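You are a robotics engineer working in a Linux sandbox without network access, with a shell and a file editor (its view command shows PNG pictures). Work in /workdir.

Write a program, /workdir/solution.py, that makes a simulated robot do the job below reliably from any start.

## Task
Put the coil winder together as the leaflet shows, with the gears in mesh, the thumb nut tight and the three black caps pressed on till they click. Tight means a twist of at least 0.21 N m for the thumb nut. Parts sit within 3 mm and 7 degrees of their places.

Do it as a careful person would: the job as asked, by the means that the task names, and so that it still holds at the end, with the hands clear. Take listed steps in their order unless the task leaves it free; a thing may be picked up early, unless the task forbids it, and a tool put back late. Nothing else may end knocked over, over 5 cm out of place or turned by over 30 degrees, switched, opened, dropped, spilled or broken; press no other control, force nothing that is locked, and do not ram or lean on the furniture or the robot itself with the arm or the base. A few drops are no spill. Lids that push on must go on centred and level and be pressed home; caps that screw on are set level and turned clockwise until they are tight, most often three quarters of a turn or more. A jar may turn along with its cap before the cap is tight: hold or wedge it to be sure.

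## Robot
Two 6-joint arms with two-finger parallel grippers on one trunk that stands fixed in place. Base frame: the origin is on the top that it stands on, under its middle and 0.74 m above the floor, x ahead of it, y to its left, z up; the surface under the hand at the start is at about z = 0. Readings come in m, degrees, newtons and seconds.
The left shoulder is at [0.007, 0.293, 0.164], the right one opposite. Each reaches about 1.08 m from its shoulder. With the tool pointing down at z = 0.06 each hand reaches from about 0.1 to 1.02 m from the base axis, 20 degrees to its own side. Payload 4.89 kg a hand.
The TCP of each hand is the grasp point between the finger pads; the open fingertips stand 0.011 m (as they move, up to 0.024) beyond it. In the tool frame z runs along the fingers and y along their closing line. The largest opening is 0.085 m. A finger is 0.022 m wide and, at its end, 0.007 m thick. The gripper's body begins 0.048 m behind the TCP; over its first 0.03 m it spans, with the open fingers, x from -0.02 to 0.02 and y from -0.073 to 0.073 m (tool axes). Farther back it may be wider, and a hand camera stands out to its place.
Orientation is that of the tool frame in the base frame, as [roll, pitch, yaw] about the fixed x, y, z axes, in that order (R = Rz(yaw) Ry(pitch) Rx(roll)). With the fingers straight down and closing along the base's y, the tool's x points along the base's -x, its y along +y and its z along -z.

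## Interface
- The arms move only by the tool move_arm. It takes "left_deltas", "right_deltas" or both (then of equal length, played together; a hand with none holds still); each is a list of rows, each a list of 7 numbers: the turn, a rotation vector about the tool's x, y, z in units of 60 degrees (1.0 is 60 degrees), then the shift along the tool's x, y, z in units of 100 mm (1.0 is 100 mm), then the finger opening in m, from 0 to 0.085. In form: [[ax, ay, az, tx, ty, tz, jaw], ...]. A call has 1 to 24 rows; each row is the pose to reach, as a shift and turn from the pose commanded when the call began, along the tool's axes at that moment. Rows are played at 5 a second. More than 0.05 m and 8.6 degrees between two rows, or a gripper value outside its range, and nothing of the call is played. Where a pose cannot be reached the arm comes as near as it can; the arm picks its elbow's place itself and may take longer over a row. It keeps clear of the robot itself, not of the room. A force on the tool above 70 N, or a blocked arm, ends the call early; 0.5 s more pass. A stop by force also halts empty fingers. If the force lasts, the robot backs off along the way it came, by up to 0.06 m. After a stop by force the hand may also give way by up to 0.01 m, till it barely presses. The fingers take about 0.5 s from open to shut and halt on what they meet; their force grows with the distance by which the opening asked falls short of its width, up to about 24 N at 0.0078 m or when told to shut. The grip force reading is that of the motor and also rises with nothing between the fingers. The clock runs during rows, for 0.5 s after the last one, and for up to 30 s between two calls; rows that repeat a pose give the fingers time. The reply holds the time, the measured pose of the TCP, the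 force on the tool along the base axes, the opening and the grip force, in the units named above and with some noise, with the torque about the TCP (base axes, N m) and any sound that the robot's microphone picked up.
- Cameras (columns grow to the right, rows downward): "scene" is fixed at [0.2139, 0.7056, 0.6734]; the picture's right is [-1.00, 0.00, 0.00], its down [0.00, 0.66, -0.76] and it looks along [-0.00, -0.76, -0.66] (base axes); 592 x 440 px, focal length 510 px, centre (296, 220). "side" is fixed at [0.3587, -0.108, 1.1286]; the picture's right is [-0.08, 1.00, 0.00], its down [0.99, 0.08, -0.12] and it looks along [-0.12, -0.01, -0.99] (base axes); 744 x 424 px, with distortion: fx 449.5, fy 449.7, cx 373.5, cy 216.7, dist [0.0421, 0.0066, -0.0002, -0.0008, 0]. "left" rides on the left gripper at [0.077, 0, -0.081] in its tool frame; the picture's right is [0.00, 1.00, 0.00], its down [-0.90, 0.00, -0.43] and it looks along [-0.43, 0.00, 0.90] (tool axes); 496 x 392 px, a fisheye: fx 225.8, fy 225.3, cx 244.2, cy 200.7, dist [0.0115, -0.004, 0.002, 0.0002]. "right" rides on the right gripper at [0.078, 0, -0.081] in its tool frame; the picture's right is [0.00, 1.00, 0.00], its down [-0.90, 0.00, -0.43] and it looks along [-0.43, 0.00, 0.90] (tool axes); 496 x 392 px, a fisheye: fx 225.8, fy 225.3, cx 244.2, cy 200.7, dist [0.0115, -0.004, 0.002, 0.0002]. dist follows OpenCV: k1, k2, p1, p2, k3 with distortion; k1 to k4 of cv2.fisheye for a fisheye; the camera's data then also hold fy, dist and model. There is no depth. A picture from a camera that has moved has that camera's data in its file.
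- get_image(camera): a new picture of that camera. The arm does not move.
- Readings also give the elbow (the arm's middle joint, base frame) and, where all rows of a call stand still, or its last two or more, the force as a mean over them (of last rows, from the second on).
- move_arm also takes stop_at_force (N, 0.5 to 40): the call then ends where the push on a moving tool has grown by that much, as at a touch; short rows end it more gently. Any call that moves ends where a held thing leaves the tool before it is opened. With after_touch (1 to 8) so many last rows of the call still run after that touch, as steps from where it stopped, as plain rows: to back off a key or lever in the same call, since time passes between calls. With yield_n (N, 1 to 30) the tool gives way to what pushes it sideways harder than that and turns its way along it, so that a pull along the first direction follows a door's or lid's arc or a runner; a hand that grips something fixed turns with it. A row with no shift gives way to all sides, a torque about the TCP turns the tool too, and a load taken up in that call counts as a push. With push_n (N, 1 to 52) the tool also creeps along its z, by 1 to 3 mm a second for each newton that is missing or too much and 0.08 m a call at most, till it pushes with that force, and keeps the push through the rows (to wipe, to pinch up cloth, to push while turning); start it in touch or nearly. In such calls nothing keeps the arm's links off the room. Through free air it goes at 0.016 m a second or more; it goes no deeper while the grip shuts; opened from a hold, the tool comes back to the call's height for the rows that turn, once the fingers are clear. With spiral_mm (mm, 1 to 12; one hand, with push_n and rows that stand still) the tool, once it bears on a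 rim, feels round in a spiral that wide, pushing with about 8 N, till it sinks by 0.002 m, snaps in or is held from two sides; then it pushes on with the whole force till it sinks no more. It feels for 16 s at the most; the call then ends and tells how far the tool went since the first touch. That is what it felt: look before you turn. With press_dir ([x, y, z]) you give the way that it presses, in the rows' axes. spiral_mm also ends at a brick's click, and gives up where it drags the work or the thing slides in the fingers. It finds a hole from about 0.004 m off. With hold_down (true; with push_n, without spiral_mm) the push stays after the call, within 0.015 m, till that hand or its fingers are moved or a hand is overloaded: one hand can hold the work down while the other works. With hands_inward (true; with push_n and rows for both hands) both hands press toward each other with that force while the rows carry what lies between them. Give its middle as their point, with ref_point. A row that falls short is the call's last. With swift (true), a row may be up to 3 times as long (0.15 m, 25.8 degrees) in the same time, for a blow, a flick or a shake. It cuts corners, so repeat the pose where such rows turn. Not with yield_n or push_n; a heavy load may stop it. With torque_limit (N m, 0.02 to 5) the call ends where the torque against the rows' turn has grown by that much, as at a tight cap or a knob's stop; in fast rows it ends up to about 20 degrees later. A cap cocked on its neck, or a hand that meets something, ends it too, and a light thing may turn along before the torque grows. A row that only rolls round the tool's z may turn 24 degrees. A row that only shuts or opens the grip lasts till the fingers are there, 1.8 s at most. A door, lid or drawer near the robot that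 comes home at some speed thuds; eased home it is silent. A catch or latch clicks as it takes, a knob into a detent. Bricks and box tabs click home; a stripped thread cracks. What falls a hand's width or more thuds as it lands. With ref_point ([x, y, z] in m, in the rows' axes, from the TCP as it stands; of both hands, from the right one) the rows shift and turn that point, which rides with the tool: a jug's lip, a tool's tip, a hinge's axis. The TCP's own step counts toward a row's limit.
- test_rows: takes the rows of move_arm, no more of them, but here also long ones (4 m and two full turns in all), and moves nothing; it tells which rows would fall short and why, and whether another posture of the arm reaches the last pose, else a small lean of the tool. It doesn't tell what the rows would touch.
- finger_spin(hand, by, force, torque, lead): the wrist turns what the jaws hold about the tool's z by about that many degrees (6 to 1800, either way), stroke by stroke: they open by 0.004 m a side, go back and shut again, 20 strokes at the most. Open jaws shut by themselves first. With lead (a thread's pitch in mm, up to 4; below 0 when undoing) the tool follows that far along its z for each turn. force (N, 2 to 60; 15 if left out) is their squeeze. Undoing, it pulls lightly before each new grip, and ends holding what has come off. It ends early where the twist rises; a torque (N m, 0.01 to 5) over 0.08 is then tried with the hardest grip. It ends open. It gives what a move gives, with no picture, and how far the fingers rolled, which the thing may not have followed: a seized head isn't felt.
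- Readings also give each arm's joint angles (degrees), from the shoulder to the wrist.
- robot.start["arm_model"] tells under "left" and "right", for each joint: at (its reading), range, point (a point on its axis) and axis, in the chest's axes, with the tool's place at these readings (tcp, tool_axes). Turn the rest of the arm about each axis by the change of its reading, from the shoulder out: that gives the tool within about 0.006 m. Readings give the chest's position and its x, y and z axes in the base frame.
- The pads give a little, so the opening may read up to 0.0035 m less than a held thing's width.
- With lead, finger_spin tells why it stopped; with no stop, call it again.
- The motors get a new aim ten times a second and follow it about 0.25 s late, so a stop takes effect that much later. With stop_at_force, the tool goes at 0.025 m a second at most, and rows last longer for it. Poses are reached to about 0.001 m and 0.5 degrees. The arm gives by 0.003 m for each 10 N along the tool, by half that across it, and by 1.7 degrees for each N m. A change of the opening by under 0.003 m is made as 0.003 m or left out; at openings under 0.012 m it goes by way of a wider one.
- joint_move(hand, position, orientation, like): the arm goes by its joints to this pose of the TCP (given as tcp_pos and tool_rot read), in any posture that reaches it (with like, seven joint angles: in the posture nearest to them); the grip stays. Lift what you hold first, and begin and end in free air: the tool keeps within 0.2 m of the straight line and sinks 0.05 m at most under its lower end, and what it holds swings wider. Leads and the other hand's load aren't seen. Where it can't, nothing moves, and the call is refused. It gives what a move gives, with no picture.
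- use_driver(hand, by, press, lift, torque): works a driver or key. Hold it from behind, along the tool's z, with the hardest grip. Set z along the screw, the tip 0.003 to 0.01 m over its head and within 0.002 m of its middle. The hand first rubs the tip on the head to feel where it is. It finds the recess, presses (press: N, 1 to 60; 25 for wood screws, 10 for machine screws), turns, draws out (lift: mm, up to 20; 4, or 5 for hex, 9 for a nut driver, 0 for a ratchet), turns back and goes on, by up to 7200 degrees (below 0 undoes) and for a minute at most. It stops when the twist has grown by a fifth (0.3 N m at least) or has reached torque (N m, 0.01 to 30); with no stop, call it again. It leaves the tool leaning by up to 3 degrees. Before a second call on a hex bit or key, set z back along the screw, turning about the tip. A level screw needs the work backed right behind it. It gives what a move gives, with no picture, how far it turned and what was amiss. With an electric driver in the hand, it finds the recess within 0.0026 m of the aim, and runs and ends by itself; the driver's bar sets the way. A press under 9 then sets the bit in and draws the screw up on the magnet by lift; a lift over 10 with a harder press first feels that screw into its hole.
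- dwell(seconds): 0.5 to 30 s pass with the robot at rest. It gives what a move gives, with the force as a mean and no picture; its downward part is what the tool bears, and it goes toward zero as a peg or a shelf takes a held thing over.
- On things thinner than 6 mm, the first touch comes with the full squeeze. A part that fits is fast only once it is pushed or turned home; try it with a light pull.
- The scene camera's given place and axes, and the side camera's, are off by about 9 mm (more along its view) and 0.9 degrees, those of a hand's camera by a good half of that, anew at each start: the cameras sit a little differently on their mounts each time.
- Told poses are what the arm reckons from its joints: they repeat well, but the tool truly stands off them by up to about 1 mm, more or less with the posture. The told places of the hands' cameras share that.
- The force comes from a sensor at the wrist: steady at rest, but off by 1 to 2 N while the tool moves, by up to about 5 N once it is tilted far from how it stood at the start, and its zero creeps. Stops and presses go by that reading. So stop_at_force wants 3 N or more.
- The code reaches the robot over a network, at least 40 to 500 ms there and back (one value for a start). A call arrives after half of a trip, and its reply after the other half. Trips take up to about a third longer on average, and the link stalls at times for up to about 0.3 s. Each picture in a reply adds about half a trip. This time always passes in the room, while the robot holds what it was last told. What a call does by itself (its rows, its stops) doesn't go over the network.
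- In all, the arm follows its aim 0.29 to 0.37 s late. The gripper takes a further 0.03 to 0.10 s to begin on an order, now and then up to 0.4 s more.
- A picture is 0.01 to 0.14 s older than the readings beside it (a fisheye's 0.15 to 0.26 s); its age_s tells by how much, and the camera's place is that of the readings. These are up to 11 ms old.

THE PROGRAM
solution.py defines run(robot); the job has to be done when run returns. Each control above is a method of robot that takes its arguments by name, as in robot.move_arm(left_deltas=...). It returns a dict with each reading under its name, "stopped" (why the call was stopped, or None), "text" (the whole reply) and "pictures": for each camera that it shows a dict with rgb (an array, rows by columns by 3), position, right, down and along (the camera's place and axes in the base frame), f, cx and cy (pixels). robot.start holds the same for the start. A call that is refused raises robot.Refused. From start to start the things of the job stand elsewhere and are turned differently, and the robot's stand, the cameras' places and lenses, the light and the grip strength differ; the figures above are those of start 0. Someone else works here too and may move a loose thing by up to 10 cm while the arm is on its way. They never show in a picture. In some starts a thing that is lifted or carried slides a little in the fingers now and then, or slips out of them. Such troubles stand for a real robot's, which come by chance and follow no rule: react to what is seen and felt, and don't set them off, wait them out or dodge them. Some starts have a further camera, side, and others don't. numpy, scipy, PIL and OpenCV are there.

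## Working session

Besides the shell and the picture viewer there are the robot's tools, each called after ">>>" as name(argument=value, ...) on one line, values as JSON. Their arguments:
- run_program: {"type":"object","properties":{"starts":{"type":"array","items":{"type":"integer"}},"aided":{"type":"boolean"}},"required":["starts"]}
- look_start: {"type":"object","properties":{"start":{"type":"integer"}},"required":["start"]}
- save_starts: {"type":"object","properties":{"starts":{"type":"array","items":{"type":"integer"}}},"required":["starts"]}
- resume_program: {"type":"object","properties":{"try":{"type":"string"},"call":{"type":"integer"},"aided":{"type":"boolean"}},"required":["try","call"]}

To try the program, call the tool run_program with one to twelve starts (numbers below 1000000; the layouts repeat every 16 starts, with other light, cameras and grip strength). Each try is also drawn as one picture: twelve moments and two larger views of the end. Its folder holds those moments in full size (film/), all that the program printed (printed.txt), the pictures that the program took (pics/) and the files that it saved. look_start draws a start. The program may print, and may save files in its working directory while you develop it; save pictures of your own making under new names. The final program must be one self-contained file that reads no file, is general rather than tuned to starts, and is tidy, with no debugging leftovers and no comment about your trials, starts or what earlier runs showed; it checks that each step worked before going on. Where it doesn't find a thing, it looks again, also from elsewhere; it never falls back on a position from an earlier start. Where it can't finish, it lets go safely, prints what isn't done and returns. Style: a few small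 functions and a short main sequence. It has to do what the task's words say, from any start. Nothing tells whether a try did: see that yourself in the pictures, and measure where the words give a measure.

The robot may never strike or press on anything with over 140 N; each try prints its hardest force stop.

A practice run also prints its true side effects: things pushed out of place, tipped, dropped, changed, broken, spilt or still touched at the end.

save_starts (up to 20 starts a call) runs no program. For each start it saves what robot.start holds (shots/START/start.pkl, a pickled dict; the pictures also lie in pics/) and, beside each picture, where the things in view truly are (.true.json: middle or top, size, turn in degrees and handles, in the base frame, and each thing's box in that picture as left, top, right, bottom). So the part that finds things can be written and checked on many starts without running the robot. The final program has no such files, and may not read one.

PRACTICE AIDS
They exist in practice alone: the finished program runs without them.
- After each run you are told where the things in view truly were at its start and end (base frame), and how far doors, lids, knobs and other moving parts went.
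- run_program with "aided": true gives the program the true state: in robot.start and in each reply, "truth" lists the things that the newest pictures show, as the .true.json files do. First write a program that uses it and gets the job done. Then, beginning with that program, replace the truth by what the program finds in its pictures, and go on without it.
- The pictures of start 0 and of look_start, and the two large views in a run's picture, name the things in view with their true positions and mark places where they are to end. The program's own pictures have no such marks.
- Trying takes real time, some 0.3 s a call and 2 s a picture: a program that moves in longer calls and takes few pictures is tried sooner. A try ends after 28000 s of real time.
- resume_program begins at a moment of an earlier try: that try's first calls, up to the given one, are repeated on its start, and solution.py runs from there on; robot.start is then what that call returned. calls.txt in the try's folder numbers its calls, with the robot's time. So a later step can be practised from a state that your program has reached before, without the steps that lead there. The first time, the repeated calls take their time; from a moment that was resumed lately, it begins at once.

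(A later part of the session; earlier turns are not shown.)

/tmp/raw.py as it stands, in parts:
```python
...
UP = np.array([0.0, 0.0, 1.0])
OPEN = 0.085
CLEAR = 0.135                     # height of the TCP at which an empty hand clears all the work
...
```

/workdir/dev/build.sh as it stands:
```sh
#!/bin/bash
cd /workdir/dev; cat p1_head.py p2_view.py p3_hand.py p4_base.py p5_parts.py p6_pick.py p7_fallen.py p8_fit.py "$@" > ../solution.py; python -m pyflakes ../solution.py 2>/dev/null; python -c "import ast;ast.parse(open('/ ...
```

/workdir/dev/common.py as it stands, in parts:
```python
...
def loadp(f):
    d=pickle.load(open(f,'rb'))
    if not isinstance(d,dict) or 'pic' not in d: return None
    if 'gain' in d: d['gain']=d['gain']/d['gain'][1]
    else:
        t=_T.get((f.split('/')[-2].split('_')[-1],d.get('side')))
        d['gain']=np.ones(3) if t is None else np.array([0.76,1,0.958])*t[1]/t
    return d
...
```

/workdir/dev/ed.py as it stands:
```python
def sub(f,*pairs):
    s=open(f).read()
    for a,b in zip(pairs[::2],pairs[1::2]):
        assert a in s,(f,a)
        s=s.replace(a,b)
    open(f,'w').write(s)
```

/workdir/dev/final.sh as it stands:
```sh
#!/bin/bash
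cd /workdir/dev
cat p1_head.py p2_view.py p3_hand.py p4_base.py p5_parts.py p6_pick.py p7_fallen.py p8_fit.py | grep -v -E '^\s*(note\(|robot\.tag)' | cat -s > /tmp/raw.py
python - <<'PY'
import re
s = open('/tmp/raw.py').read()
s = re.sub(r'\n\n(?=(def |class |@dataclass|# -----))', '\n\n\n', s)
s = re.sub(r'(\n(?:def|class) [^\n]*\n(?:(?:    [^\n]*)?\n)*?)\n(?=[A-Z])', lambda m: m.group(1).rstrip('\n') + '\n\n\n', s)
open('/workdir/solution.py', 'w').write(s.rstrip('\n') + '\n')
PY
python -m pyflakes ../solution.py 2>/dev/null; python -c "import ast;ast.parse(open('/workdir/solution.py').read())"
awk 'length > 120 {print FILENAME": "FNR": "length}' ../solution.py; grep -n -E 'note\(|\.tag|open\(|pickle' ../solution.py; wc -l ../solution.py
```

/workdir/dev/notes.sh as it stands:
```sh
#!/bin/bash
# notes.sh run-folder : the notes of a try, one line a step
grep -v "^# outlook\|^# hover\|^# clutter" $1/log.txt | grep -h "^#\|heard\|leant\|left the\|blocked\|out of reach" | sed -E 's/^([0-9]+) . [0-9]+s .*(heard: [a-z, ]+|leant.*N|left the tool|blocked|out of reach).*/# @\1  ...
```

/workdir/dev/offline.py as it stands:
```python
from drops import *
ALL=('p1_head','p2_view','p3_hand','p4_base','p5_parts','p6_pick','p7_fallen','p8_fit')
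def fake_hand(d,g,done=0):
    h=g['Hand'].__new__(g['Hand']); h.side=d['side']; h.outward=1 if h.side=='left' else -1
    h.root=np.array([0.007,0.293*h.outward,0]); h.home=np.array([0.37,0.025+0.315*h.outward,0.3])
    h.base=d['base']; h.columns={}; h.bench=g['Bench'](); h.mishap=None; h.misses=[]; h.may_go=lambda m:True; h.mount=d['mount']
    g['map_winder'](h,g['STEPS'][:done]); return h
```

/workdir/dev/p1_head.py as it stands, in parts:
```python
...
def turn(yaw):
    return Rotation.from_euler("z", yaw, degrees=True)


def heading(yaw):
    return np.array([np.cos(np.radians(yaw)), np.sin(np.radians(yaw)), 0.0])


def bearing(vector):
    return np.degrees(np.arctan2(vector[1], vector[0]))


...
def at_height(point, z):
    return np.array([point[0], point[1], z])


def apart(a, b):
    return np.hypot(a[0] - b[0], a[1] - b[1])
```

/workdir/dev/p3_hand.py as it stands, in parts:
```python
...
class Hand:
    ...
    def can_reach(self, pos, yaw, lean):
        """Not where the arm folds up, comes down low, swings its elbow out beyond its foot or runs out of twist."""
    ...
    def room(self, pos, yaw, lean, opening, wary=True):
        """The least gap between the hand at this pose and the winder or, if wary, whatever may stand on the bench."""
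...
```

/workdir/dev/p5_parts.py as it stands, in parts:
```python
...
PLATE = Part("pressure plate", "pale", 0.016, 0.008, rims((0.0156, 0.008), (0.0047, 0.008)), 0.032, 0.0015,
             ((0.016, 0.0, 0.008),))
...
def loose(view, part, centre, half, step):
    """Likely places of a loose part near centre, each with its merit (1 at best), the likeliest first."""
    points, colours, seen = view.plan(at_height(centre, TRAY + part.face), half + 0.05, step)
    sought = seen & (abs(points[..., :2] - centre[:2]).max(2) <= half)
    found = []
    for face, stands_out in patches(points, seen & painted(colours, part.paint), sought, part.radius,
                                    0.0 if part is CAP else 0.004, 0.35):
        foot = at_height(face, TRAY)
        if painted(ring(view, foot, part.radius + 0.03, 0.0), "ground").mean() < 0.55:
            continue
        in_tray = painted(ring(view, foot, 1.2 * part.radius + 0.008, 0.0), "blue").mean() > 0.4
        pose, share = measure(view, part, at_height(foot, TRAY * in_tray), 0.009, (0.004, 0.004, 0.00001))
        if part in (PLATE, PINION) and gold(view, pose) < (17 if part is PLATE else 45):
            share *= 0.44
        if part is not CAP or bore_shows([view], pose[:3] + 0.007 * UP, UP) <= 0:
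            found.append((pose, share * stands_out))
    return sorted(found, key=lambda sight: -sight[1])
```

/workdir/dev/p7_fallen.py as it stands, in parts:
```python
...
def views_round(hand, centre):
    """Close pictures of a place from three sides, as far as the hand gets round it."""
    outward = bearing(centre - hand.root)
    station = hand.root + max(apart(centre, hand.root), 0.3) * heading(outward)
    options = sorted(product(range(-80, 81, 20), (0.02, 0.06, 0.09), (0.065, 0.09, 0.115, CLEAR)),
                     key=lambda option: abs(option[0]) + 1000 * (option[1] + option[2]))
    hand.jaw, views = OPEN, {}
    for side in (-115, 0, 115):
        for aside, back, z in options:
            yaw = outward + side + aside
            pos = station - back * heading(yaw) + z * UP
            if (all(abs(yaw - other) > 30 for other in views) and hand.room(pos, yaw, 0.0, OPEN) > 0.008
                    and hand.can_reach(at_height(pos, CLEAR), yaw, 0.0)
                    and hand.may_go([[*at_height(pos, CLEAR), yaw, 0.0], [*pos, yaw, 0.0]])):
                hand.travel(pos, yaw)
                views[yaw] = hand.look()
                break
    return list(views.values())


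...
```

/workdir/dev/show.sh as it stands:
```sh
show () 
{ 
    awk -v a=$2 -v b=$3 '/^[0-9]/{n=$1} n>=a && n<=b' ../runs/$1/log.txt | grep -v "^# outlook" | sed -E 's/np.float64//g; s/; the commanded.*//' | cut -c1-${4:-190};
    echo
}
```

View /workdir/v/a.png

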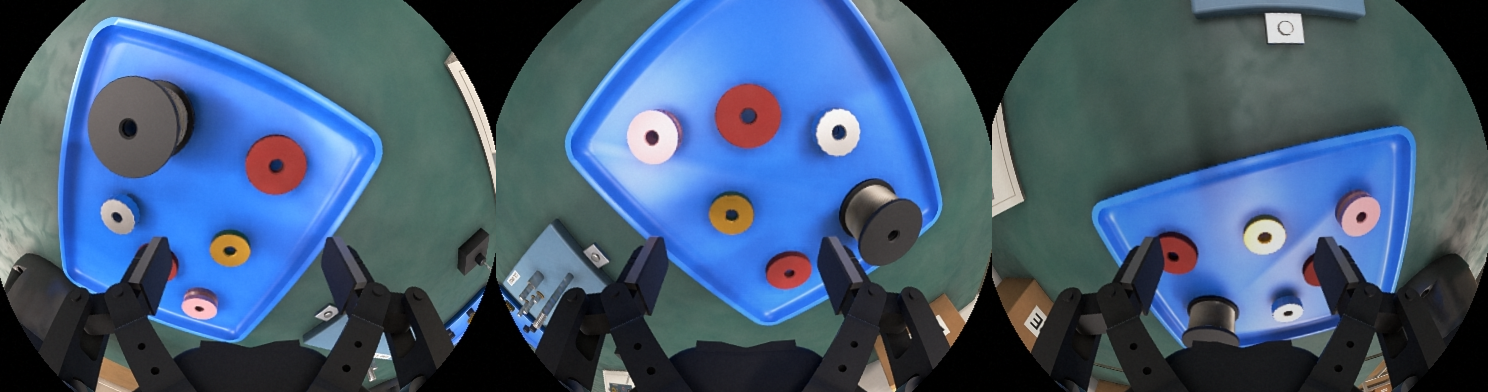

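```bash
cd /workdir/dev; python - <<'EOF'
from ed import sub
sub('p5_parts.py','(17 if part is PLATE else 45)','(17 if part is PLATE else 33)')
sub('p7_fallen.py', '''    station = hand.root + max(apart(centre, hand.root), 0.3) * heading(outward)
''', '', '''            pos = station - back * heading(yaw) + z * UP
            if (all(abs(yaw - other) > 30 for other in views) and hand.room(pos, yaw, 0.0, OPEN) > 0.008
                    and hand.can_reach(at_height(pos, CLEAR), yaw, 0.0)
''', '''            pos = at_height(centre - back * heading(yaw), z)
            pos += max(0.28 - apart(pos, hand.root), 0.0) * heading(bearing(pos - hand.root))
            ahead, beside, _ = turn(-yaw).apply(centre - pos)
            in_sight = abs(beside) < 0.015 or ahead < -0.03
            if (in_sight and all(abs(yaw - other) > 30 for other in views) and hand.room(pos, yaw, 0.0, OPEN) > 0.008
                    and hand.can_reach(at_height(pos, CLEAR), yaw, 0.0)
''')
EOF
cat > t60.py <<'EOF'
from offline import *
use(*ALL)
def note(*a): pass
d=loadp('/workdir/runs/032_start214/074.pkl')
for side in ('left','right'):
    d['side']=side; h=fake_hand(d,globals()); h.bench.cells=h.bench.padded=np.zeros((321,321),np.float32); h.base=np.array([0.9,0,0,-90.]); h.columns={}
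    for c in ([0.247,0.314],[0.2,0.35],[0.15,0.2],[0.17,0.3],[0.14,0.42],[0.3,0.3],[0.35,0.2],[0.14,0.1]):
        c=np.r_[c,0.012]*[1,h.outward,1]; log=[]
        h.travel=lambda pos,yaw: log.append((round(yaw-bearing(c-h.root)),(turn(-yaw).apply(c-pos)*1e3).round().tolist())); h.look=lambda:0
        views_round(h,c); print(side,round(apart(c,h.root),3),log)
EOF
python t60.py
```

```text
left 0.241 [(-115, [65.0, -7.0, -53.0]), (0, [-39.0, -0.0, -53.0]), (115, [65.0, 7.0, -53.0])]
left 0.201 [(-35, [-54.0, -59.0, -53.0]), (0, [-79.0, 0.0, -53.0]), (175, [79.0, 5.0, -53.0])]
left 0.171 [(-55, [-38.0, -105.0, -53.0]), (0, [-109.0, 0.0, -53.0]), (55, [-38.0, 105.0, -53.0])]
left 0.163 [(-55, [-41.0, -112.0, -53.0]), (0, [-117.0, -0.0, -53.0]), (55, [-41.0, 112.0, -53.0])]
left 0.184 [(-55, [-33.0, -93.0, -53.0]), (0, [-96.0, 0.0, -53.0]), (55, [-33.0, 93.0, -53.0])]
left 0.293 [(-115, [20.0, 0.0, -53.0]), (0, [13.0, -0.0, -53.0]), (115, [20.0, -0.0, -53.0])]
left 0.355 [(-115, [20.0, -0.0, -53.0]), (0, [20.0, -0.0, -53.0]), (115, [20.0, 0.0, -53.0])]
left 0.234 [(-115, [69.0, -12.0, -53.0])]
right 0.241 [(-155, [39.0, -8.0, -53.0]), (0, [-39.0, 0.0, -53.0]), (115, [65.0, 7.0, -53.0])]
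right 0.201 [(-175, [79.0, -5.0, -53.0]), (0, [-79.0, -0.0, -53.0]), (35, [-54.0, 59.0, -53.0])]
right 0.171 [(-175, [109.0, -7.0, -53.0]), (0, [-109.0, -0.0, -53.0]), (55, [-38.0, 105.0, -53.0])]
right 0.163 [(-175, [117.0, -8.0, -53.0]), (0, [-117.0, 0.0, -53.0]), (55, [-41.0, 112.0, -53.0])]
right 0.184 [(-175, [96.0, -6.0, -53.0]), (0, [-96.0, -0.0, -53.0]), (55, [-33.0, 93.0, -53.0])]
right 0.293 [(-115, [20.0, 0.0, -53.0]), (0, [13.0, 0.0, -53.0]), (115, [20.0, -0.0, -53.0])]
right 0.355 [(-115, [20.0, -0.0, -53.0]), (0, [20.0, 0.0, -53.0]), (115, [20.0, 0.0, -53.0])]
right 0.234 [(115, [69.0, 12.0, -53.0])]
```

```bash
cd /workdir/dev; python - <<'EOF'
from ed import sub
sub('p7_fallen.py', '''(0.02, 0.06, 0.09), (0.065, 0.09, 0.115, CLEAR)),
                     key=lambda option: abs(option[0]) + 1000 * (option[1] + option[2]))
''', '''(0.02, 0.06, 0.09), (0.065, 0.09, 0.115, CLEAR), (0.28, 0.32, 0.36)),
                     key=lambda option: abs(option[0]) + 1000 * sum(option[1:]))
''', 'for aside, back, z in options:', 'for aside, back, z, reach in options:', 'max(0.28 - apart', 'max(reach - apart')
EOF
python t60.py | head -8; ./final.sh; ./build.sh spy.py
```

```text
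left 0.241 [(-115, [65.0, -7.0, -53.0]), (0, [-39.0, -0.0, -53.0]), (115, [65.0, 7.0, -53.0])]
left 0.201 [(-35, [-54.0, -59.0, -53.0]), (0, [-79.0, 0.0, -53.0]), (175, [79.0, 5.0, -53.0])]
left 0.171 [(-55, [-38.0, -105.0, -53.0]), (0, [-109.0, 0.0, -53.0]), (55, [-38.0, 105.0, -53.0])]
left 0.163 [(-55, [-41.0, -112.0, -53.0]), (0, [-117.0, -0.0, -53.0]), (55, [-41.0, 112.0, -53.0])]
left 0.184 [(-55, [-33.0, -93.0, -53.0]), (0, [-96.0, 0.0, -53.0]), (55, [-33.0, 93.0, -53.0])]
left 0.293 [(-115, [20.0, 0.0, -53.0]), (0, [13.0, -0.0, -53.0]), (115, [20.0, -0.0, -53.0])]
left 0.355 [(-115, [20.0, -0.0, -53.0]), (0, [20.0, -0.0, -53.0]), (115, [20.0, 0.0, -53.0])]
left 0.234 [(-115, [69.0, -12.0, -53.0]), (0, [-126.0, 0.0, -53.0]), (175, [125.0, 8.0, -53.0])]
../solution.py: 869: 121
1283 ../solution.py
```

>>> run_program(starts=[214,300,301,302,303,304,305,306], aided=true)

```text
start 214: the program ran to its end; ended at 976 s after 463 calls; force stops 0; side effects: none; picture: runs/033_start214/film.png
truly, at the start (base frame, m): brake pad middle [0.211, 0.346, 0.008], turned -80.0 degrees; brake pad middle [0.374, 0.283, 0.008], turned -80.0 degrees; wire spool middle [0.354, 0.366, 0.024], turned -80.0 degrees; pressure plate middle [0.3, 0.27, 0.008], turned -80.0 degrees; guide pulley middle [0.226, 0.258, 0.011], turned -80.0 degrees; chuck pinion middle [0.262, -0.255, 0.022], turned -88.0 degrees; idler gear middle [0.271, -0.345, 0.014], turned -88.0 degrees; crank gear middle [0.405, -0.33, 0.023], turned -88.0 degrees; winding mandrel middle [0.452, -0.009, 0.032], turned -110.0 degrees; thumb nut middle [0.28, 0.358, 0.012], turned -80.0 degrees; push cap middle [0.332, -0.248, 0.011], turned -88.0 degrees; push cap middle [0.329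, -0.303, 0.011], turned -88.0 degrees; push cap middle [0.397, -0.245, 0.011], turned -88.0 degrees; leaflet middle [0.615, 0.004, 0.133], turned -94.0 degrees; mandrel holder middle [0.451, -0.009, 0.009], turned -110.0 degrees; small carton middle [0.657, 0.41, 0.045], turned -84.0 degrees
truly, at the end (base frame, m): brake pad middle [0.277, 0.078, 0.018], turned 122.0 degrees; brake pad middle [0.277, 0.078, 0.065], turned 34.0 degrees; wire spool middle [0.277, 0.077, 0.041], turned 19.0 degrees; pressure plate middle [0.277, 0.078, 0.073], turned 43.0 degrees; guide pulley middle [0.255, 0.016, 0.042], turned 95.0 degrees; chuck pinion middle [0.277, -0.036, 0.034], turned -35.0 degrees; idler gear middle [0.277, -0.066, 0.026], turned -59.0 degrees; crank gear middle [0.277, -0.111, 0.035], turned -90.0 degrees; winding mandrel middle [0.277, -0.036, 0.065], turned -66.0 degrees; thumb nut middle [0.277, 0.078, 0.085], turned -107.0 degrees; push cap middle [0.255, 0.016, 0.057], turned -30.0 degrees; push cap middle [0.277, -0.066, 0.044], turned -22.0 degrees; push cap middle [0.277, -0.111, 0.044], turned -23.0 degrees; gear tray middle [0.339, -0.302, 0.008], turned -88.0 degrees; spool parts tray middle [0.292, 0.315, 0.008], turned -80.0 degrees; small carton middle [0.657, 0.41, 0.045], turned -84.0 degrees

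start 300: the program ran to its end; ended at 1010 s after 533 calls; force stops 0; side effects: none; picture: runs/033_start300/film.png
truly, at the start (base frame, m): brake pad middle [0.226, 0.324, 0.008], turned -82.0 degrees; brake pad middle [0.387, 0.257, 0.008], turned -82.0 degrees; wire spool middle [0.37, 0.34, 0.024], turned -82.0 degrees; pressure plate middle [0.313, 0.246, 0.008], turned -82.0 degrees; guide pulley middle [0.239, 0.235, 0.011], turned -82.0 degrees; chuck pinion middle [0.243, -0.323, 0.022], turned -64.0 degrees; idler gear middle [0.286, -0.402, 0.014], turned -64.0 degrees; crank gear middle [0.404, -0.335, 0.023], turned -64.0 degrees; winding mandrel middle [0.427, -0.048, 0.032], turned -97.0 degrees; thumb nut middle [0.295, 0.334, 0.012], turned -82.0 degrees; push cap middle [0.304, -0.289, 0.011], turned -64.0 degrees; push cap middle [0.323, -0.34, 0.011], turned -64.0 degrees; push cap middle [0.362, -0.261, 0.011], turned -64.0 degrees; small carton middle [0.657, 0.41, 0.045], turned -84.0 degrees; leaflet middle [0.608, 0.088, 0.133], turned -88.0 degrees; mandrel holder middle [0.427, -0.048, 0.009], turned -97.0 degrees
truly, at the end (base frame, m): brake pad middle [0.278, 0.078, 0.065], turned 6.0 degrees; brake pad middle [0.277, 0.078, 0.018], turned 37.0 degrees; wire spool middle [0.277, 0.078, 0.041], turned 17.0 degrees; pressure plate middle [0.277, 0.079, 0.073], turned -86.0 degrees; guide pulley middle [0.255, 0.016, 0.042], turned 81.0 degrees; chuck pinion middle [0.277, -0.036, 0.034], turned -105.0 degrees; idler gear middle [0.277, -0.067, 0.026], turned 53.0 degrees; crank gear middle [0.277, -0.111, 0.035], turned -89.0 degrees; winding mandrel middle [0.277, -0.035, 0.065], turned -51.0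 degrees; thumb nut middle [0.277, 0.078, 0.085], turned -120.0 degrees; push cap middle [0.277, -0.067, 0.044], turned -7.0 degrees; push cap middle [0.255, 0.016, 0.057], turned 22.0 degrees; push cap middle [0.277, -0.111, 0.044], turned -3.0 degrees; gear tray middle [0.332, -0.336, 0.008], turned -64.0 degrees; spool parts tray middle [0.307, 0.29, 0.008], turned -82.0 degrees; mandrel holder middle [0.427, -0.048, 0.009], turned -97.0 degrees
pressure plate: stopped in row 17 (left hand): the held thing left the tool; the commanded pose is now the measured one

start 301: the program ran to its end; ended at 901 s after 441 calls; force stops 0; side effects: none; picture: runs/033_start301/film.png
truly, at the start (base frame, m): brake pad middle [0.352, 0.403, 0.008], turned -101.0 degrees; brake pad middle [0.481, 0.286, 0.008], turned -101.0 degrees; wire spool middle [0.493, 0.37, 0.024], turned -101.0 degrees; pressure plate middle [0.408, 0.3, 0.008], turned -101.0 degrees; guide pulley middle [0.334, 0.315, 0.011], turned -101.0 degrees; chuck pinion middle [0.235, -0.266, 0.022], turned -94.0 degrees; idler gear middle [0.233, -0.356, 0.014], turned -94.0 degrees; crank gear middle [0.369, -0.356, 0.023], turned -94.0 degrees; winding mandrel middle [0.489, -0.07, 0.032], turned -100.0 degrees; thumb nut middle [0.42, 0.389, 0.012], turned -101.0 degrees; push cap middle [0.305, -0.266, 0.011], turned -94.0 degrees; push cap middle [0.296, -0.321, 0.011], turned -94.0 degrees; push cap middle [0.37, -0.271, 0.011], turned -94.0 degrees; leaflet middle [0.657, -0.013, 0.133], turned -92.0 degrees; small carton middle [0.707, 0.46, 0.045], turned -84.0 degrees; mandrel holder middle [0.488, -0.07, 0.009], turned -100.0 degrees
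truly, at the end (base frame, m): brake pad middle [0.327, 0.128, 0.018], turned -12.0 degrees; brake pad middle [0.327, 0.128, 0.066], turned 24.0 degrees; wire spool middle [0.327, 0.128, 0.042], turned -6.0 degrees; pressure plate middle [0.327, 0.128, 0.073], turned 8.0 degrees; guide pulley middle [0.305, 0.066, 0.042], turned 10.0 degrees; chuck pinion middle [0.327, 0.014, 0.034], turned -93.0 degrees; idler gear middle [0.327, -0.016, 0.026], turned -60.0 degrees; crank gear middle [0.327, -0.061, 0.035], turned -89.0 degrees; winding mandrel middle [0.327, 0.014, 0.065], turned -49.0 degrees; thumb nut middle [0.327, 0.128, 0.085], turned -150.0 degrees; push cap middle [0.327, -0.061, 0.044], turned -9.0 degrees; push cap middle [0.305, 0.066, 0.057], turned -69.0 degrees; push cap middle [0.327, -0.017, 0.044], turned -24.0 degrees; spool parts tray middle [0.417, 0.344, 0.008], turned -101.0 degrees; gear tray middle [0.306, -0.322, 0.008], turned -94.0 degrees; mandrel holder middle [0.488, -0.07, 0.009], turned -100.0 degrees

start 302: the program ran to its end; ended at 1143 s after 625 calls; force stops 0; side effects: none; picture: runs/033_start302/film.png
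truly, at the start (base frame, m): brake pad middle [0.277, 0.361, 0.008], turned -82.0 degrees; brake pad middle [0.438, 0.294, 0.008], turned -82.0 degrees; wire spool middle [0.421, 0.377, 0.024], turned -82.0 degrees; pressure plate middle [0.364, 0.283, 0.008], turned -82.0 degrees; guide pulley middle [0.29, 0.272, 0.011], turned -82.0 degrees; chuck pinion middle [0.231, -0.266, 0.022], turned -63.0 degrees; idler gear middle [0.276, -0.345, 0.014], turned -63.0 degrees; crank gear middle [0.392, -0.275, 0.023], turned -63.0 degrees; winding mandrel middle [0.451, -0.042, 0.032], turned -82.0 degrees; thumb nut middle [0.346, 0.371, 0.012], turned -82.0 degrees; push cap middle [0.292, -0.231, 0.011], turned -63.0 degrees; push cap middle [0.312, -0.282, 0.011], turned -63.0 degrees; push cap middle [0.35, -0.201, 0.011], turned -63.0 degrees; small carton middle [0.707, 0.46, 0.045], turned -84.0 degrees; mandrel holder middle [0.451, -0.042, 0.009], turned -82.0 degrees; spool parts tray middle [0.357, 0.328, 0.008], turned -82.0 degrees
truly, at the end (base frame, m): brake pad middle [0.328, 0.128, 0.018], turned -30.0 degrees; brake pad middle [0.327, 0.128, 0.065], turned 23.0 degrees; wire spool middle [0.327, 0.128, 0.041], turned -32.0 degrees; pressure plate middle [0.328, 0.128, 0.073], turned 33.0 degrees; guide pulley middle [0.305, 0.066, 0.042], turned 42.0 degrees; chuck pinion middle [0.327, 0.014, 0.034], turned -101.0 degrees; idler gear middle [0.327, -0.016, 0.026], turned -9.0 degrees; crank gear middle [0.327, -0.061, 0.035], turned -87.0 degrees; winding mandrel middle [0.327, 0.014, 0.065], turned -36.0 degrees; thumb nut middle [0.327, 0.128, 0.085], turned -148.0 degrees; push cap middle [0.327, -0.016, 0.044], turned -15.0 degrees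; push cap middle [0.305, 0.066, 0.057], turned -3.0 degrees; push cap middle [0.327, -0.061, 0.044], turned -11.0 degrees; spool parts tray middle [0.357, 0.328, 0.008], turned -82.0 degrees; gear tray middle [0.321, -0.277, 0.008], turned -63.0 degrees; mandrel holder middle [0.451, -0.042, 0.009], turned -82.0 degrees
brake pad: it is not in the hand

start 303: the program ran to its end; ended at 729 s after 340 calls; force stops 0; side effects: win pulley is still touched; picture: runs/033_start303/film.png
truly, at the start (base frame, m): brake pad middle [0.268, 0.453, 0.008], turned -123.0 degrees; brake pad middle [0.345, 0.296, 0.008], turned -123.0 degrees; wire spool middle [0.387, 0.369, 0.024], turned -123.0 degrees; pressure plate middle [0.282, 0.337, 0.008], turned -123.0 degrees; guide pulley middle [0.219, 0.378, 0.011], turned -123.0 degrees; chuck pinion middle [0.209, -0.276, 0.022], turned -83.0 degrees; idler gear middle [0.225, -0.365, 0.014], turned -83.0 degrees; crank gear middle [0.358, -0.338, 0.023], turned -83.0 degrees; winding mandrel middle [0.447, -0.066, 0.032], turned -113.0 degrees; thumb nut middle [0.327, 0.415, 0.012], turned -123.0 degrees; push cap middle [0.277, -0.263, 0.011], turned -83.0 degrees; push cap middle [0.279, -0.318, 0.011], turned -83.0 degrees; push cap middle [0.342, -0.254, 0.011], turned -83.0 degrees; leaflet middle [0.621, 0.127, 0.133], turned -94.0 degrees; mandrel holder middle [0.447, -0.066, 0.009], turned -113.0 degrees; small carton middle [0.707, 0.46, 0.045], turned -84.0 degrees
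truly, at the end (base frame, m): brake pad middle [0.328, 0.128, 0.018], turned -85.0 degrees; brake pad middle [0.327, 0.128, 0.065], turned -15.0 degrees; wire spool middle [0.327, 0.128, 0.041], turned -25.0 degrees; pressure plate middle [0.327, 0.128, 0.073], turned -57.0 degrees; guide pulley middle [0.217, 0.378, 0.014], turned -116.0 degrees; chuck pinion middle [0.209, -0.276, 0.022], turned -83.0 degrees; idler gear middle [0.225, -0.365, 0.014], turned -83.0 degrees; crank gear middle [0.358, -0.338, 0.023], turned -83.0 degrees; winding mandrel middle [0.447, -0.066, 0.032], turned -113.0 degrees; thumb nut middle [0.327, 0.128, 0.085], turned 141.0 degrees; push cap middle [0.277, -0.263, 0.011], turned -83.0 degrees; push cap middle [0.279, -0.318, 0.011], turned -83.0 degrees; push cap middle [0.342, -0.254, 0.011], turned -83.0 degrees; spool parts tray middle [0.307, 0.374, 0.008], turned -123.0 degrees; gear tray middle [0.289, -0.316, 0.008], turned -83.0 degrees; mandrel holder middle [0.447, -0.066, 0.009], turned -113.0 degrees
brake pad: stopped in row 4 (left hand): the held thing left the tool; the commanded pose is now the measured one
guide pulley: stopped in row 3 (left hand): the held thing left the tool; the commanded pose is now the measured one
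guide pulley: a place is out of the left hand's reach
guide pulley: a place is out of the left hand's reach
guide pulley: a place is out of the left hand's reach
guide pulley: a place is out of the left hand's reach
guide pulley: a place is out of the left hand's reach
guide pulley: a place is out of the left hand's reach
guide pulley: a place is out of the left hand's reach
guide pulley: a place is out of the left hand's reach
guide pulley: a place is out of the left hand's reach
guide pulley: a place is out of the left hand's reach
guide pulley: a place is out of the left hand's reach
the guide pulley could not be fitted; not done: guide pulley, chuck pinion, idler gear, crank gear, cap, cap, cap, mandrel
the left hand could not be parked: a place is out of the left hand's reach

start 304: the program ran to its end; ended at 1231 s after 554 calls; force stops 0; side effects: none; picture: runs/033_start304/film.png
truly, at the start (base frame, m): brake pad middle [0.166, 0.198, 0.008], turned -72.0 degrees; brake pad middle [0.336, 0.158, 0.008], turned -72.0 degrees; wire spool middle [0.305, 0.238, 0.024], turned -72.0 degrees; pressure plate middle [0.265, 0.135, 0.008], turned -72.0 degrees; guide pulley middle [0.193, 0.112, 0.011], turned -72.0 degrees; chuck pinion middle [0.21, -0.358, 0.022], turned -83.0 degrees; idler gear middle [0.225, -0.447, 0.014], turned -83.0 degrees; crank gear middle [0.358, -0.422, 0.023], turned -83.0 degrees; winding mandrel middle [0.464, -0.144, 0.032], turned -94.0 degrees; thumb nut middle [0.232, 0.219, 0.012], turned -72.0 degrees; push cap middle [0.279, -0.345, 0.011], turned -83.0 degrees; push cap middle [0.28, -0.4, 0.011], turned -83.0 degrees; push cap middle [0.343, -0.338, 0.011], turned -83.0 degrees; leaflet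 middle [0.64, -0.053, 0.133], turned -97.0 degrees; gear tray middle [0.29, -0.399, 0.008], turned -83.0 degrees; mandrel holder middle [0.464, -0.144, 0.009], turned -94.0 degrees
truly, at the end (base frame, m): brake pad middle [0.327, 0.028, 0.018], turned 1.0 degrees; brake pad middle [0.327, 0.028, 0.065], turned 60.0 degrees; wire spool middle [0.327, 0.028, 0.041], turned 54.0 degrees; pressure plate middle [0.327, 0.028, 0.073], turned 100.0 degrees; guide pulley middle [0.305, -0.034, 0.042], turned 96.0 degrees; chuck pinion middle [0.327, -0.086, 0.034], turned 63.0 degrees; idler gear middle [0.327, -0.116, 0.026], turned 99.0 degrees; crank gear middle [0.327, -0.161, 0.035], turned -88.0 degrees; winding mandrel middle [0.327, -0.086, 0.065], turned -39.0 degrees; thumb nut middle [0.327, 0.028, 0.085], turned -146.0 degrees; push cap middle [0.305, -0.034, 0.057], turned -43.0 degrees; push cap middle [0.327, -0.161, 0.044], turned 112.0 degrees; push cap middle [0.327, -0.117, 0.044], turned -22.0 degrees; gear tray middle [0.29, -0.399, 0.008], turned -83.0 degrees; mandrel holder middle [0.464, -0.144, 0.009], turned -94.0 degrees; spool parts tray middle [0.251, 0.178, 0.008], turned -72.0 degrees

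start 305: the program ran to its end; ended at 878 s after 460 calls; force stops 0; side effects: none; picture: runs/033_start305/film.png
truly, at the start (base frame, m): brake pad middle [0.236, 0.361, 0.008], turned -59.0 degrees; brake pad middle [0.411, 0.362, 0.008], turned -59.0 degrees; wire spool middle [0.363, 0.432, 0.024], turned -59.0 degrees; pressure plate middle [0.347, 0.323, 0.008], turned -59.0 degrees; guide pulley middle [0.283, 0.284, 0.011], turned -59.0 degrees; chuck pinion middle [0.243, -0.249, 0.022], turned -80.0 degrees; idler gear middle [0.265, -0.336, 0.014], turned -80.0 degrees; crank gear middle [0.396, -0.302, 0.023], turned -80.0 degrees; winding mandrel middle [0.47, -0.026, 0.032], turned -87.0 degrees; thumb nut middle [0.296, 0.397, 0.012], turned -59.0 degrees; push cap middle [0.311, -0.231, 0.011], turned -80.0 degrees; push cap middle [0.316, -0.286, 0.011], turned -80.0 degrees; push cap middle [0.375, -0.219, 0.011], turned -80.0 degrees; small carton middle [0.707, 0.46, 0.045], turned -84.0 degrees; mandrel holder middle [0.47, -0.026, 0.009], turned -87.0 degrees; leaflet middle [0.636, 0.129, 0.133], turned -84.0 degrees
truly, at the end (base frame, m): brake pad middle [0.327, 0.128, 0.065], turned 4.0 degrees; wire spool middle [0.327, 0.128, 0.041], turned 30.0 degrees; pressure plate middle [0.327, 0.128, 0.073], turned 47.0 degrees; guide pulley middle [0.305, 0.066, 0.042], turned 63.0 degrees; chuck pinion middle [0.327, 0.014, 0.034], turned -149.0 degrees; idler gear middle [0.327, -0.017, 0.026], turned -1.0 degrees; crank gear middle [0.327, -0.061, 0.035], turned -88.0 degrees; winding mandrel middle [0.327, 0.014, 0.065], turned -42.0 degrees; thumb nut middle [0.327, 0.128, 0.085], turned -118.0 degrees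; push cap middle [0.327, -0.017, 0.044], turned -24.0 degrees; push cap middle [0.305, 0.066, 0.057], turned -23.0 degrees; push cap middle [0.327, -0.061, 0.044], turned -22.0 degrees; gear tray middle [0.326, -0.284, 0.008], turned -80.0 degrees; spool parts tray middle [0.324, 0.361, 0.008], turned -59.0 degrees; leaflet middle [0.636, 0.129, 0.133], turned -84.0 degrees; mandrel holder middle [0.47, -0.026, 0.009], turned -87.0 degrees

start 306: the program ran to its end; ended at 932 s after 456 calls; force stops 0; side effects: none; picture: runs/033_start306/film.png
truly, at the start (base frame, m): brake pad middle [0.248, 0.35, 0.008], turned -91.0 degrees; brake pad middle [0.396, 0.256, 0.008], turned -91.0 degrees; wire spool middle [0.393, 0.341, 0.024], turned -91.0 degrees; pressure plate middle [0.321, 0.258, 0.008], turned -91.0 degrees; guide pulley middle [0.246, 0.26, 0.011], turned -91.0 degrees; chuck pinion middle [0.241, -0.242, 0.022], turned -92.0 degrees; idler gear middle [0.244, -0.332, 0.014], turned -92.0 degrees; crank gear middle [0.379, -0.326, 0.023], turned -92.0 degrees; winding mandrel middle [0.433, -0.121, 0.032], turned -92.0 degrees; thumb nut middle [0.318, 0.348, 0.012], turned -91.0 degrees; push cap middle [0.311, -0.239, 0.011], turned -92.0 degrees; push cap middle [0.305, -0.294, 0.011], turned -92.0 degrees; push cap middle [0.376, -0.241, 0.011], turned -92.0 degrees; leaflet middle [0.618, -0.077, 0.133], turned -89.0 degrees; small carton middle [0.657, 0.41, 0.045], turned -84.0 degrees; mandrel holder middle [0.433, -0.121, 0.009], turned -92.0 degrees
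truly, at the end (base frame, m): brake pad middle [0.277, 0.078, 0.018], turned 119.0 degrees; brake pad middle [0.277, 0.078, 0.065], turned 45.0 degrees; wire spool middle [0.277, 0.078, 0.041], turned 15.0 degrees; pressure plate middle [0.277, 0.077, 0.073], turned 30.0 degrees; guide pulley middle [0.255, 0.016, 0.042], turned 81.0 degrees; chuck pinion middle [0.277, -0.036, 0.034], turned -122.0 degrees; idler gear middle [0.277, -0.066, 0.026], turned -120.0 degrees; crank gear middle [0.277, -0.111, 0.035], turned -89.0 degrees; winding mandrel middle [0.277, -0.036, 0.065], turned -42.0 degrees; thumb nut middle [0.277, 0.078, 0.085], turned -146.0 degrees; push cap middle [0.255, 0.016, 0.057], turned -36.0 degrees; push cap middle [0.277, -0.067, 0.044], turned -24.0 degrees; push cap middle [0.277, -0.111, 0.044], turned -30.0 degrees; gear tray middle [0.315, -0.294, 0.008], turned -92.0 degrees; spool parts tray middle [0.322, 0.303, 0.008], turned -91.0 degrees; mandrel holder middle [0.433, -0.121, 0.009], turned -92.0 degrees
```

```bash
cd /workdir/dev; awk '/STEP guide/{f=1} f' ../runs/033_start303/log.txt | sed -E 's/np.float64//g' | cut -c1-420 | head -34; grep -B3 -A1 'TROUBLE brake' ../runs/033_start303/log.txt | cut -c1-220
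```

```text
# STEP guide pulley
266 l 611s travel<outlooks  p=[369.2 340.3 134.6] y=0.1 t=0.2 F=[-0.3, -0.3, 0.3] Tz=0.0 w=85.3 g=0.1 
267 l 613s travel<outlooks  p=[370.1 339.6 299.8] y=0.2 t=0.3 F=[0.3, 0.4, 0.1] Tz=-0.01 w=85.3 g=0.1 
268 l LOOK outlooks<standing 
# outlook [([0.218, 0.378, 0.004], (0.95)), ([0.548, 0.327, 0.0], (0.26)), ([0.331, 0.174, 0.0], (0.21))]
270 l 616s travel<hover  p=[370.7 339.5 110.1] y=0.2 t=0.3 F=[0.5, 0.6, 0.6] Tz=0.01 w=85.3 g=0.1 
271 l 618s travel<hover  p=[371.3 339.3 110.6] y=-15.1 t=24.0 F=[1.2, -0.3, 0.7] Tz=0.04 w=85.3 g=0.0 
272 l 620s travel<hover  p=[245.  370.4 109. ] y=-15.1 t=24.0 F=[1.0, -0.2, 0.2] Tz=0.02 w=85.3 g=0.0 
273 l 622s hover<take_upright {'stop_at_force': 5} p=[244.8 370.1  86.4] y=-15.1 t=24.1 F=[1.2, 0.0, 0.8] Tz=0.05 w=85.3 g=0.2 
274 l LOOK hover<take_upright 
# hover [([0.2186, 0.3775, 0.004], (0.94))]
276 l 624s take<take_upright  p=[239.9 372.1  72.2] y=-15.1 t=24.0 F=[0.9, -0.4, 0.7] Tz=0.03 w=48.4 g=0.0 
277 l 626s take<take_upright {'stop_at_force': 5} p=[222.4 376.3  30.1] y=-14.7 t=23.9 F=[1.4, -1.0, 1.0] Tz=0.01 w=48.4 g=0.1 
278 l 628s grip<close_on  p=[222.4 376.2  30.3] y=-14.6 t=23.9 F=[1.1, -0.7, 1.2] Tz=0.03 w=33.2 g=22.4 
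279 l 630s rise<back_out  p=[221.6 376.9 100.2] y=-14.7 t=23.9 F=[0.3, -0.5, 0.3] Tz=0.0 w=20.4 g=0.0 stopped in row 3 (left hand): the held thing left the tool;  is now the measured one
# TROUBLE guide pulley stopped in row 3 (left hand): the held thing left the tool; the commanded pose is now the measured one
280 l 631s grip<release  p=[221.6 376.9 100.1] y=-14.7 t=23.9 F=[0.3, -1.0, 0.3] Tz=-0.02 w=34.4 g=0.1 
281 l 633s rise<release  p=[221.5 376.9 160.2] y=-14.7 t=23.9 F=[0.8, -0.8, 0.3] Tz=0.0 w=34.4 g=0.1 
282 l 635s back_out<let_go  p=[370.  340.1 134.7] y=-14.7 t=23.8 F=[0.6, -0.3, 0.3] Tz=0.02 w=34.4 g=0.0 
283 l 636s back_out<let_go  p=[370.7 339.7 134.8] y=-14.7 t=0.1 F=[-0.5, 0.0, 0.2] Tz=0.02 w=34.4 g=0.0 
284 l 640s travel<on_post  p=[303.9  66.1 135.4] y=90.0 t=0.2 F=[0.6, 0.7, 0.5] Tz=0.01 w=85.3 g=0.0 
285 l 642s travel<on_post  p=[304.5  66.  110.4] y=89.5 t=0.4 F=[0.2, 0.1, 0.3] Tz=0.01 w=85.3 g=0.0 
286 l LOOK on_post<fit guide pulley [218, 379, 11] yaw -116.0 tilt 0
# on post [0 0] seat 0.035
287 l 644s travel<on_post  p=[304.5  66.  110.2] y=40.0 t=0.2 F=[0.3, 0.7, 0.0] Tz=0.02 w=85.3 g=0.0 
288 l LOOK on_post<fit 
# on post [0 0] seat 0.035
289 l 646s travel<outlooks  p=[304.2  65.8 135. ] y=40.1 t=0.2 F=[-0.1, -0.4, 0.2] Tz=0.01 w=85.3 g=0.1 
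290 l 649s travel<outlooks  p=[370.5 339.4 134.9] y=-0.1 t=0.1 F=[0.2, 0.2, 0.0] Tz=0.0 w=85.3 g=0.1 
291 l 651s travel<outlooks  p=[369.7 340.3 300. ] y=0.0 t=0.1 F=[0.2, 0.5, -0.4] Tz=0.01 w=85.3 g=0.2 
292 l LOOK outlooks<strays 
293 l 654s travel<outlooks  p=[400.2  30.6 300.7] y=-0.0 t=0.2 F=[0.4, 0.9, 0.3] Tz=0.0 w=85.3 g=0.1 
294 l LOOK outlooks<strays 
295 l 658s travel<outlooks  p=[400.7  30.4 300.4] y=90.2 t=0.2 F=[0.1, 0.7, -0.1] Tz=-0.01 w=85.3 g=0.2 
71 l 113s take<take_upright {'stop_at_force': 5} p=[423.6 199.4  23.7] y=-31.1 t=0.0 F=[0.4, 0.5, -0.3] Tz=-0.01 w=54.0 g=0.0 
72 l 115s grip<close_on  p=[423.5 199.3  24.1] y=-31.5 t=0.0 F=[0.4, 1.0, 0.2] Tz=-0.01 w=38.0 g=1.6 stopped in row 3 (left hand): the held thing left the tool;  is now the measured one
73 l 116s rise<back_out  p=[423.2 199.4  99.8] y=-31.5 t=0.1 F=[-0.5, 0.3, -0.2] Tz=0.0 w=38.8 g=0.0 stopped in row 4 (left hand): the held thing left the tool;  is now the measured one
# TROUBLE brake pad stopped in row 4 (left hand): the held thing left the tool; the commanded pose is now the measured one
74 l 118s grip<release  p=[423.2 199.4  99.9] y=-31.5 t=0.1 F=[-0.3, 0.3, -0.2] Tz=0.0 w=52.8 g=0.0 
```

```bash
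cd /workdir/dev; source show.sh; show 033_start303 303 340 260 | head -50; sed -n 318,330p ../runs/033_start303/calls.txt | cut -c1-300
```

```text
303 l 675s travel<outlooks  p=[370.1 340.1 300. ] y=90.0 t=0.1 F=[-0.2, 0.1, 0.1] Tz=0.01 w=85.3 g=0.1 
304 l LOOK outlooks<strays 
# stray [0.239 0.431 0.012] 0.74
306 l 679s travel<views_round  p=[370.6 340.2 135.2] y=90.0 t=0.3 F=[-0.3, 0.7, 0.2] Tz=0.01 w=85.3 g=0.2 
307 l 683s travel<views_round  p=[336.7 464.5 135.6] y=-51.4 t=0.3 F=[-0.1, 0.4, 0.5] Tz=0.01 w=85.3 g=0.0 
308 l 685s travel<views_round  p=[335.9 464.7  64.9] y=-51.3 t=0.4 F=[-0.4, 0.3, -0.5] Tz=0.02 w=85.3 g=0.0 
309 l LOOK views_round<righted small carton [707, 460, 45] yaw -84.0 tilt 0
311 l 687s travel<views_round  p=[335.8 464.4 135.1] y=-51.3 t=0.2 F=[-0.1, 1.3, -0.8] Tz=0.0 w=85.3 g=0.1 
312 l 690s travel<views_round  p=[339.3 437.4 134.9] y=3.4 t=0.3 F=[0.0, 0.2, -0.1] Tz=0.01 w=85.3 g=0.0 
313 l 691s travel<views_round  p=[339.3 437.5  65.2] y=3.4 t=0.3 F=[0.3, 0.6, 0.8] Tz=0.02 w=85.3 g=0.1 
314 l LOOK views_round<righted 
316 l 693s travel<views_round  p=[339.7 437.6 134.2] y=3.4 t=0.3 F=[0.1, 0.0, -0.6] Tz=0.0 w=85.3 g=0.1 
317 l 695s travel<views_round  p=[340.2 410.2 135.4] y=58.8 t=0.5 F=[0.4, 1.2, -0.3] Tz=0.0 w=85.3 g=0.0 
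318 l 697s travel<views_round  p=[340.  409.9  64.9] y=58.7 t=0.1 F=[-0.1, 0.1, -0.2] Tz=0.01 w=85.3 g=0.1 
319 l LOOK views_round<righted 
# flat 0 0
# lie [0.2175 0.3781 0.0114] tilt 1 to -21 merit 0.7
# not free 39 32.0
# seize 39 40.0 slant 39 drawback 3.12
322 l 701s travel<seize  p=[339.3 409.6 134.8] y=58.7 t=0.1 F=[-0.5, 1.0, -0.4] Tz=0.0 w=46.4 g=0.2 
323 l 703s travel<seize  p=[339.9 409.7 134.8] y=39.2 t=39.9 F=[1.0, 0.7, -0.5] Tz=0.0 w=46.4 g=0.0 
324 l 705s travel<seize  p=[242.9 399.3 134.8] y=39.2 t=40.3 F=[1.8, 0.6, -0.8] Tz=-0.04 w=46.4 g=0.0 
325 l 709s seize<righted {'stop_at_force': 6} p=[242.9 398.9  64.1] y=39.3 t=40.0 F=[1.2, 0.5, -0.3] Tz=-0.01 w=46.4 g=0.0 
326 l 714s touch<seize {'stop_at_force': 4} p=[221.2 380.9  28.7] y=39.2 t=39.8 F=[2.0, 0.3, -0.4] Tz=-0.06 w=46.4 g=0.1 
327 l 715s touch<seize {'stop_at_force': 4} p=[221.2 380.9  28.7] y=39.3 t=40.0 F=[1.9, 0.2, -0.8] Tz=-0.07 w=46.4 g=0.1 
328 l 717s grip<close_on  p=[221.4 381.2  29.2] y=39.3 t=39.9 F=[1.3, 1.3, 1.1] Tz=-0.01 w=33.5 g=22.6 
329 l 718s rise<back_out  p=[220.6 380.6  32.5] y=39.3 t=39.9 F=[1.7, 0.3, -0.8] Tz=-0.06 w=33.5 g=22.5 left hand out of reach, approached as far as the arm can: row 1 (row 1: the arm would meet the robot's body; short by 0.019 m and 0.0 degrees)
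# TROUBLE guide pulley a place is out of the left hand's reach
330 l 719s rise<back_out  p=[220.6 380.6  32.5] y=39.3 t=40.0 F=[1.8, 0.2, -1.0] Tz=-0.08 w=33.5 g=23.1 left hand out of reach, approached as far as the arm can: row 1 (row 1: the arm would meet the robot's body; short by 0.034 m and 0.0 degrees)
# TROUBLE guide pulley a place is out of the left hand's reach
331 l 720s rise<back_out  p=[220.6 380.6  32.5] y=39.3 t=40.0 F=[1.7, 0.4, -0.9] Tz=-0.06 w=33.5 g=22.8 left hand out of reach, approached as far as the arm can: row 1 (row 1: the arm would meet the robot's body; short by 0.034 m and 0.0 degrees)
# TROUBLE guide pulley a place is out of the left hand's reach
332 l 721s rise<back_out  p=[220.6 380.6  32.5] y=39.3 t=40.0 F=[1.7, 0.3, -0.9] Tz=-0.06 w=33.5 g=23.1 left hand out of reach, approached as far as the arm can: row 1 (row 1: the arm would meet the robot's body; short by 0.034 m and 0.0 degrees)
# TROUBLE guide pulley a place is out of the left hand's reach
333 l 722s rise<back_out  p=[220.6 380.6  32.5] y=39.3 t=40.0 F=[1.9, 0.2, -0.8] Tz=-0.08 w=33.5 g=23.4 left hand out of reach, approached as far as the arm can: row 1 (row 1: the arm would meet the robot's body; short by 0.034 m and 0.0 degrees)
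# TROUBLE guide pulley a place is out of the left hand's reach
334 l 723s rise<back_out  p=[220.6 380.6  32.5] y=39.3 t=40.0 F=[1.8, 0.5, -1.0] Tz=-0.06 w=33.5 g=22.6 left hand out of reach, approached as far as the arm can: row 1 (row 1: the arm would meet the robot's body; short by 0.034 m and 0.0 degrees)
# TROUBLE guide pulley a place is out of the left hand's reach
335 l 724s rise<back_out  p=[220.6 380.6  32.5] y=39.3 t=40.0 F=[1.6, 0.3, -0.9] Tz=-0.05 w=33.5 g=23.0 left hand out of reach, approached as far as the arm can: row 1 (row 1: the arm would meet the robot's body; short by 0.034 m and 0.0 degrees)
# TROUBLE guide pulley a place is out of the left hand's reach
336 l 725s rise<back_out  p=[220.6 380.6  32.5] y=39.3 t=40.0 F=[1.6, 0.3, -1.2] Tz=-0.06 w=33.5 g=23.5 left hand out of reach, approached as far as the arm can: row 1 (row 1: the arm would meet the robot's body; short by 0.034 m and 0.0 degrees)
# TROUBLE guide pulley a place is out of the left hand's reach
337 l 726s rise<back_out  p=[220.6 380.6  32.5] y=39.3 t=40.0 F=[1.5, 0.1, -0.9] Tz=-0.07 w=33.5 g=22.8 left hand out of reach, approached as far as the arm can: row 1 (row 1: the arm would meet the robot's body; short by 0.034 m and 0.0 degrees)
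# TROUBLE guide pulley a place is out of the left hand's reach
338 l 727s rise<back_out  p=[220.6 380.6  32.5] y=39.3 t=40.0 F=[1.9, 0.4, -1.0] Tz=-0.06 w=33.5 g=22.8 left hand out of reach, approached as far as the arm can: row 1 (row 1: the arm would meet the robot's body; short by 0.034 m and 0.0 degrees)
# TROUBLE guide pulley a place is out of the left hand's reach
339 l 728s rise<back_out  p=[220.6 380.6  32.5] y=39.3 t=40.0 F=[1.8, 0.3, -1.0] Tz=-0.07 w=33.5 g=22.6 left hand out of reach, approached as far as the arm can: row 1 (row 1: the arm would meet the robot's body; short by 0.034 m and 0.0 degrees)
# TROUBLE guide pulley a place is out of the left hand's reach
# GAVE UP the guide pulley could not be fitted
340 l 729s rise<back_out  p=[220.6 380.6  32.5] y=39.3 t=40.0 F=[1.7, 0.4, -0.7] Tz=-0.05 w=33.5 g=22.9 left hand out of reach, approached as far as the arm can: row 1 (row 1: the arm would meet the robot's body; short by 0.034 m and 0.0 degrees)
318 697.0 s move_arm
319 697.1 s get_image
320 699.1 s test_rows
321 699.3 s test_rows
322 701.0 s move_arm
323 703.2 s move_arm
324 704.8 s move_arm
325 708.7 s move_arm
326 714.0 s move_arm
327 715.2 s move_arm
328 716.8 s move_arm
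329 717.9 s move_arm
330 718.9 s move_arm
```

```bash
cd /workdir/runs; for r in 028_start* 032_start* 033_start*; do awk -v r=$r '/STEP/{s=$3$4} s=="brakepad" && /close_on/{match($0,/w=[0-9.]+ g=[0-9.]+/); printf "%s%s | ", substr($0,RSTART,RLENGTH), (/left the/?" LEFT":"")} s=="brakepad" && /# foot/{printf "[%s] ", $3} s=="brakepad" && /TROUBLE/{printf "T(%s %s %s) ", $5,$6,$7} END{print r}' $r/log.txt; done | cut -c1-250; grep -n -i 'pad' /workdir/dev/notes.sh | head
```

```text
w=37.2 g=0.9 | w=37.6 g=2.1 LEFT | [0.0191] w=37.2 g=1.4 | [0.0609] 028_start100
w=37.7 g=1.9 | [0.0192] w=37.7 g=2.5 | w=37.7 g=2.6 | [0.0609] 028_start101
w=37.2 g=2.5 | [0.0185] w=37.6 g=0.6 LEFT | T(it is not) w=36.8 g=1.8 | w=37.2 g=2.5 | [0.061] 028_start103
w=37.2 g=2.3 | [0.019] w=36.7 g=1.6 | [0.0616] 028_start104
w=37.3 g=2.0 | w=36.3 g=3.2 | [0.0713] w=36.8 g=3.0 | [0.0855] [0.0601] 028_start105
T(the fingers met) w=37.2 g=2.3 | [0.0857] [0.0158] w=36.4 g=2.3 | [0.0665] 032_start104
w=36.6 g=2.2 | w=36.6 g=2.7 | [0.081] w=36.6 g=2.1 | [0.0804] 032_start208
w=37.1 g=2.0 | w=36.7 g=3.1 LEFT | [0.019] w=37.1 g=2.5 | [0.077] 032_start213
w=36.3 g=0.1 | T(it is not) w=38.0 g=3.6 LEFT | [0.0189] w=37.2 g=2.6 | w=37.2 g=2.7 | [0.0614] 032_start214
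w=37.2 g=2.6 | w=37.2 g=1.9 | [0.064] w=37.2 g=2.3 | [0.0709] 032_start219
w=37.2 g=2.4 | [0.0184] w=37.2 g=2.6 | [0.0817] 032_start221
w=37.1 g=1.3 | [0.0177] w=37.1 g=1.5 | T(stopped in row) w=37.4 g=1.2 LEFT | [0.0601] w=36.4 g=2.2 | [0.0608] 032_start231
w=37.2 g=2.1 | [0.0657] w=36.8 g=1.2 | w=36.4 g=2.5 | [0.0807] 032_start234
w=37.2 g=2.2 | w=37.2 g=1.9 | [0.0182] w=37.6 g=2.4 | [0.0859] [0.0603] 033_start214
w=36.7 g=2.8 | [0.0176] w=37.2 g=1.3 | w=36.0 g=2.6 | [0.0619] 033_start300
w=37.2 g=3.0 | [0.0281] w=37.2 g=2.7 | [0.0854] [0.0594] 033_start301
w=36.7 g=2.2 | w=37.2 g=1.9 | [0.0191] w=38.5 g=0.2 LEFT | T(it is not) w=37.2 g=2.2 | [0.0815] 033_start302
w=37.2 g=1.9 | w=38.0 g=1.6 LEFT | T(stopped in row) w=37.2 g=2.4 | [0.0707] w=37.2 g=2.1 LEFT | [0.0604] 033_start303
w=37.2 g=1.6 | w=36.7 g=2.6 | [0.0197] w=37.6 g=2.3 LEFT | [0.0616] 033_start304
w=37.3 g=1.7 | [0.0181] w=37.0 g=1.8 | w=37.3 g=2.3 | [0.0655] 033_start305
w=36.8 g=2.3 | w=37.1 g=2.2 | [0.0198] w=37.1 g=2.0 | [0.086] [0.0601] 033_start306
```

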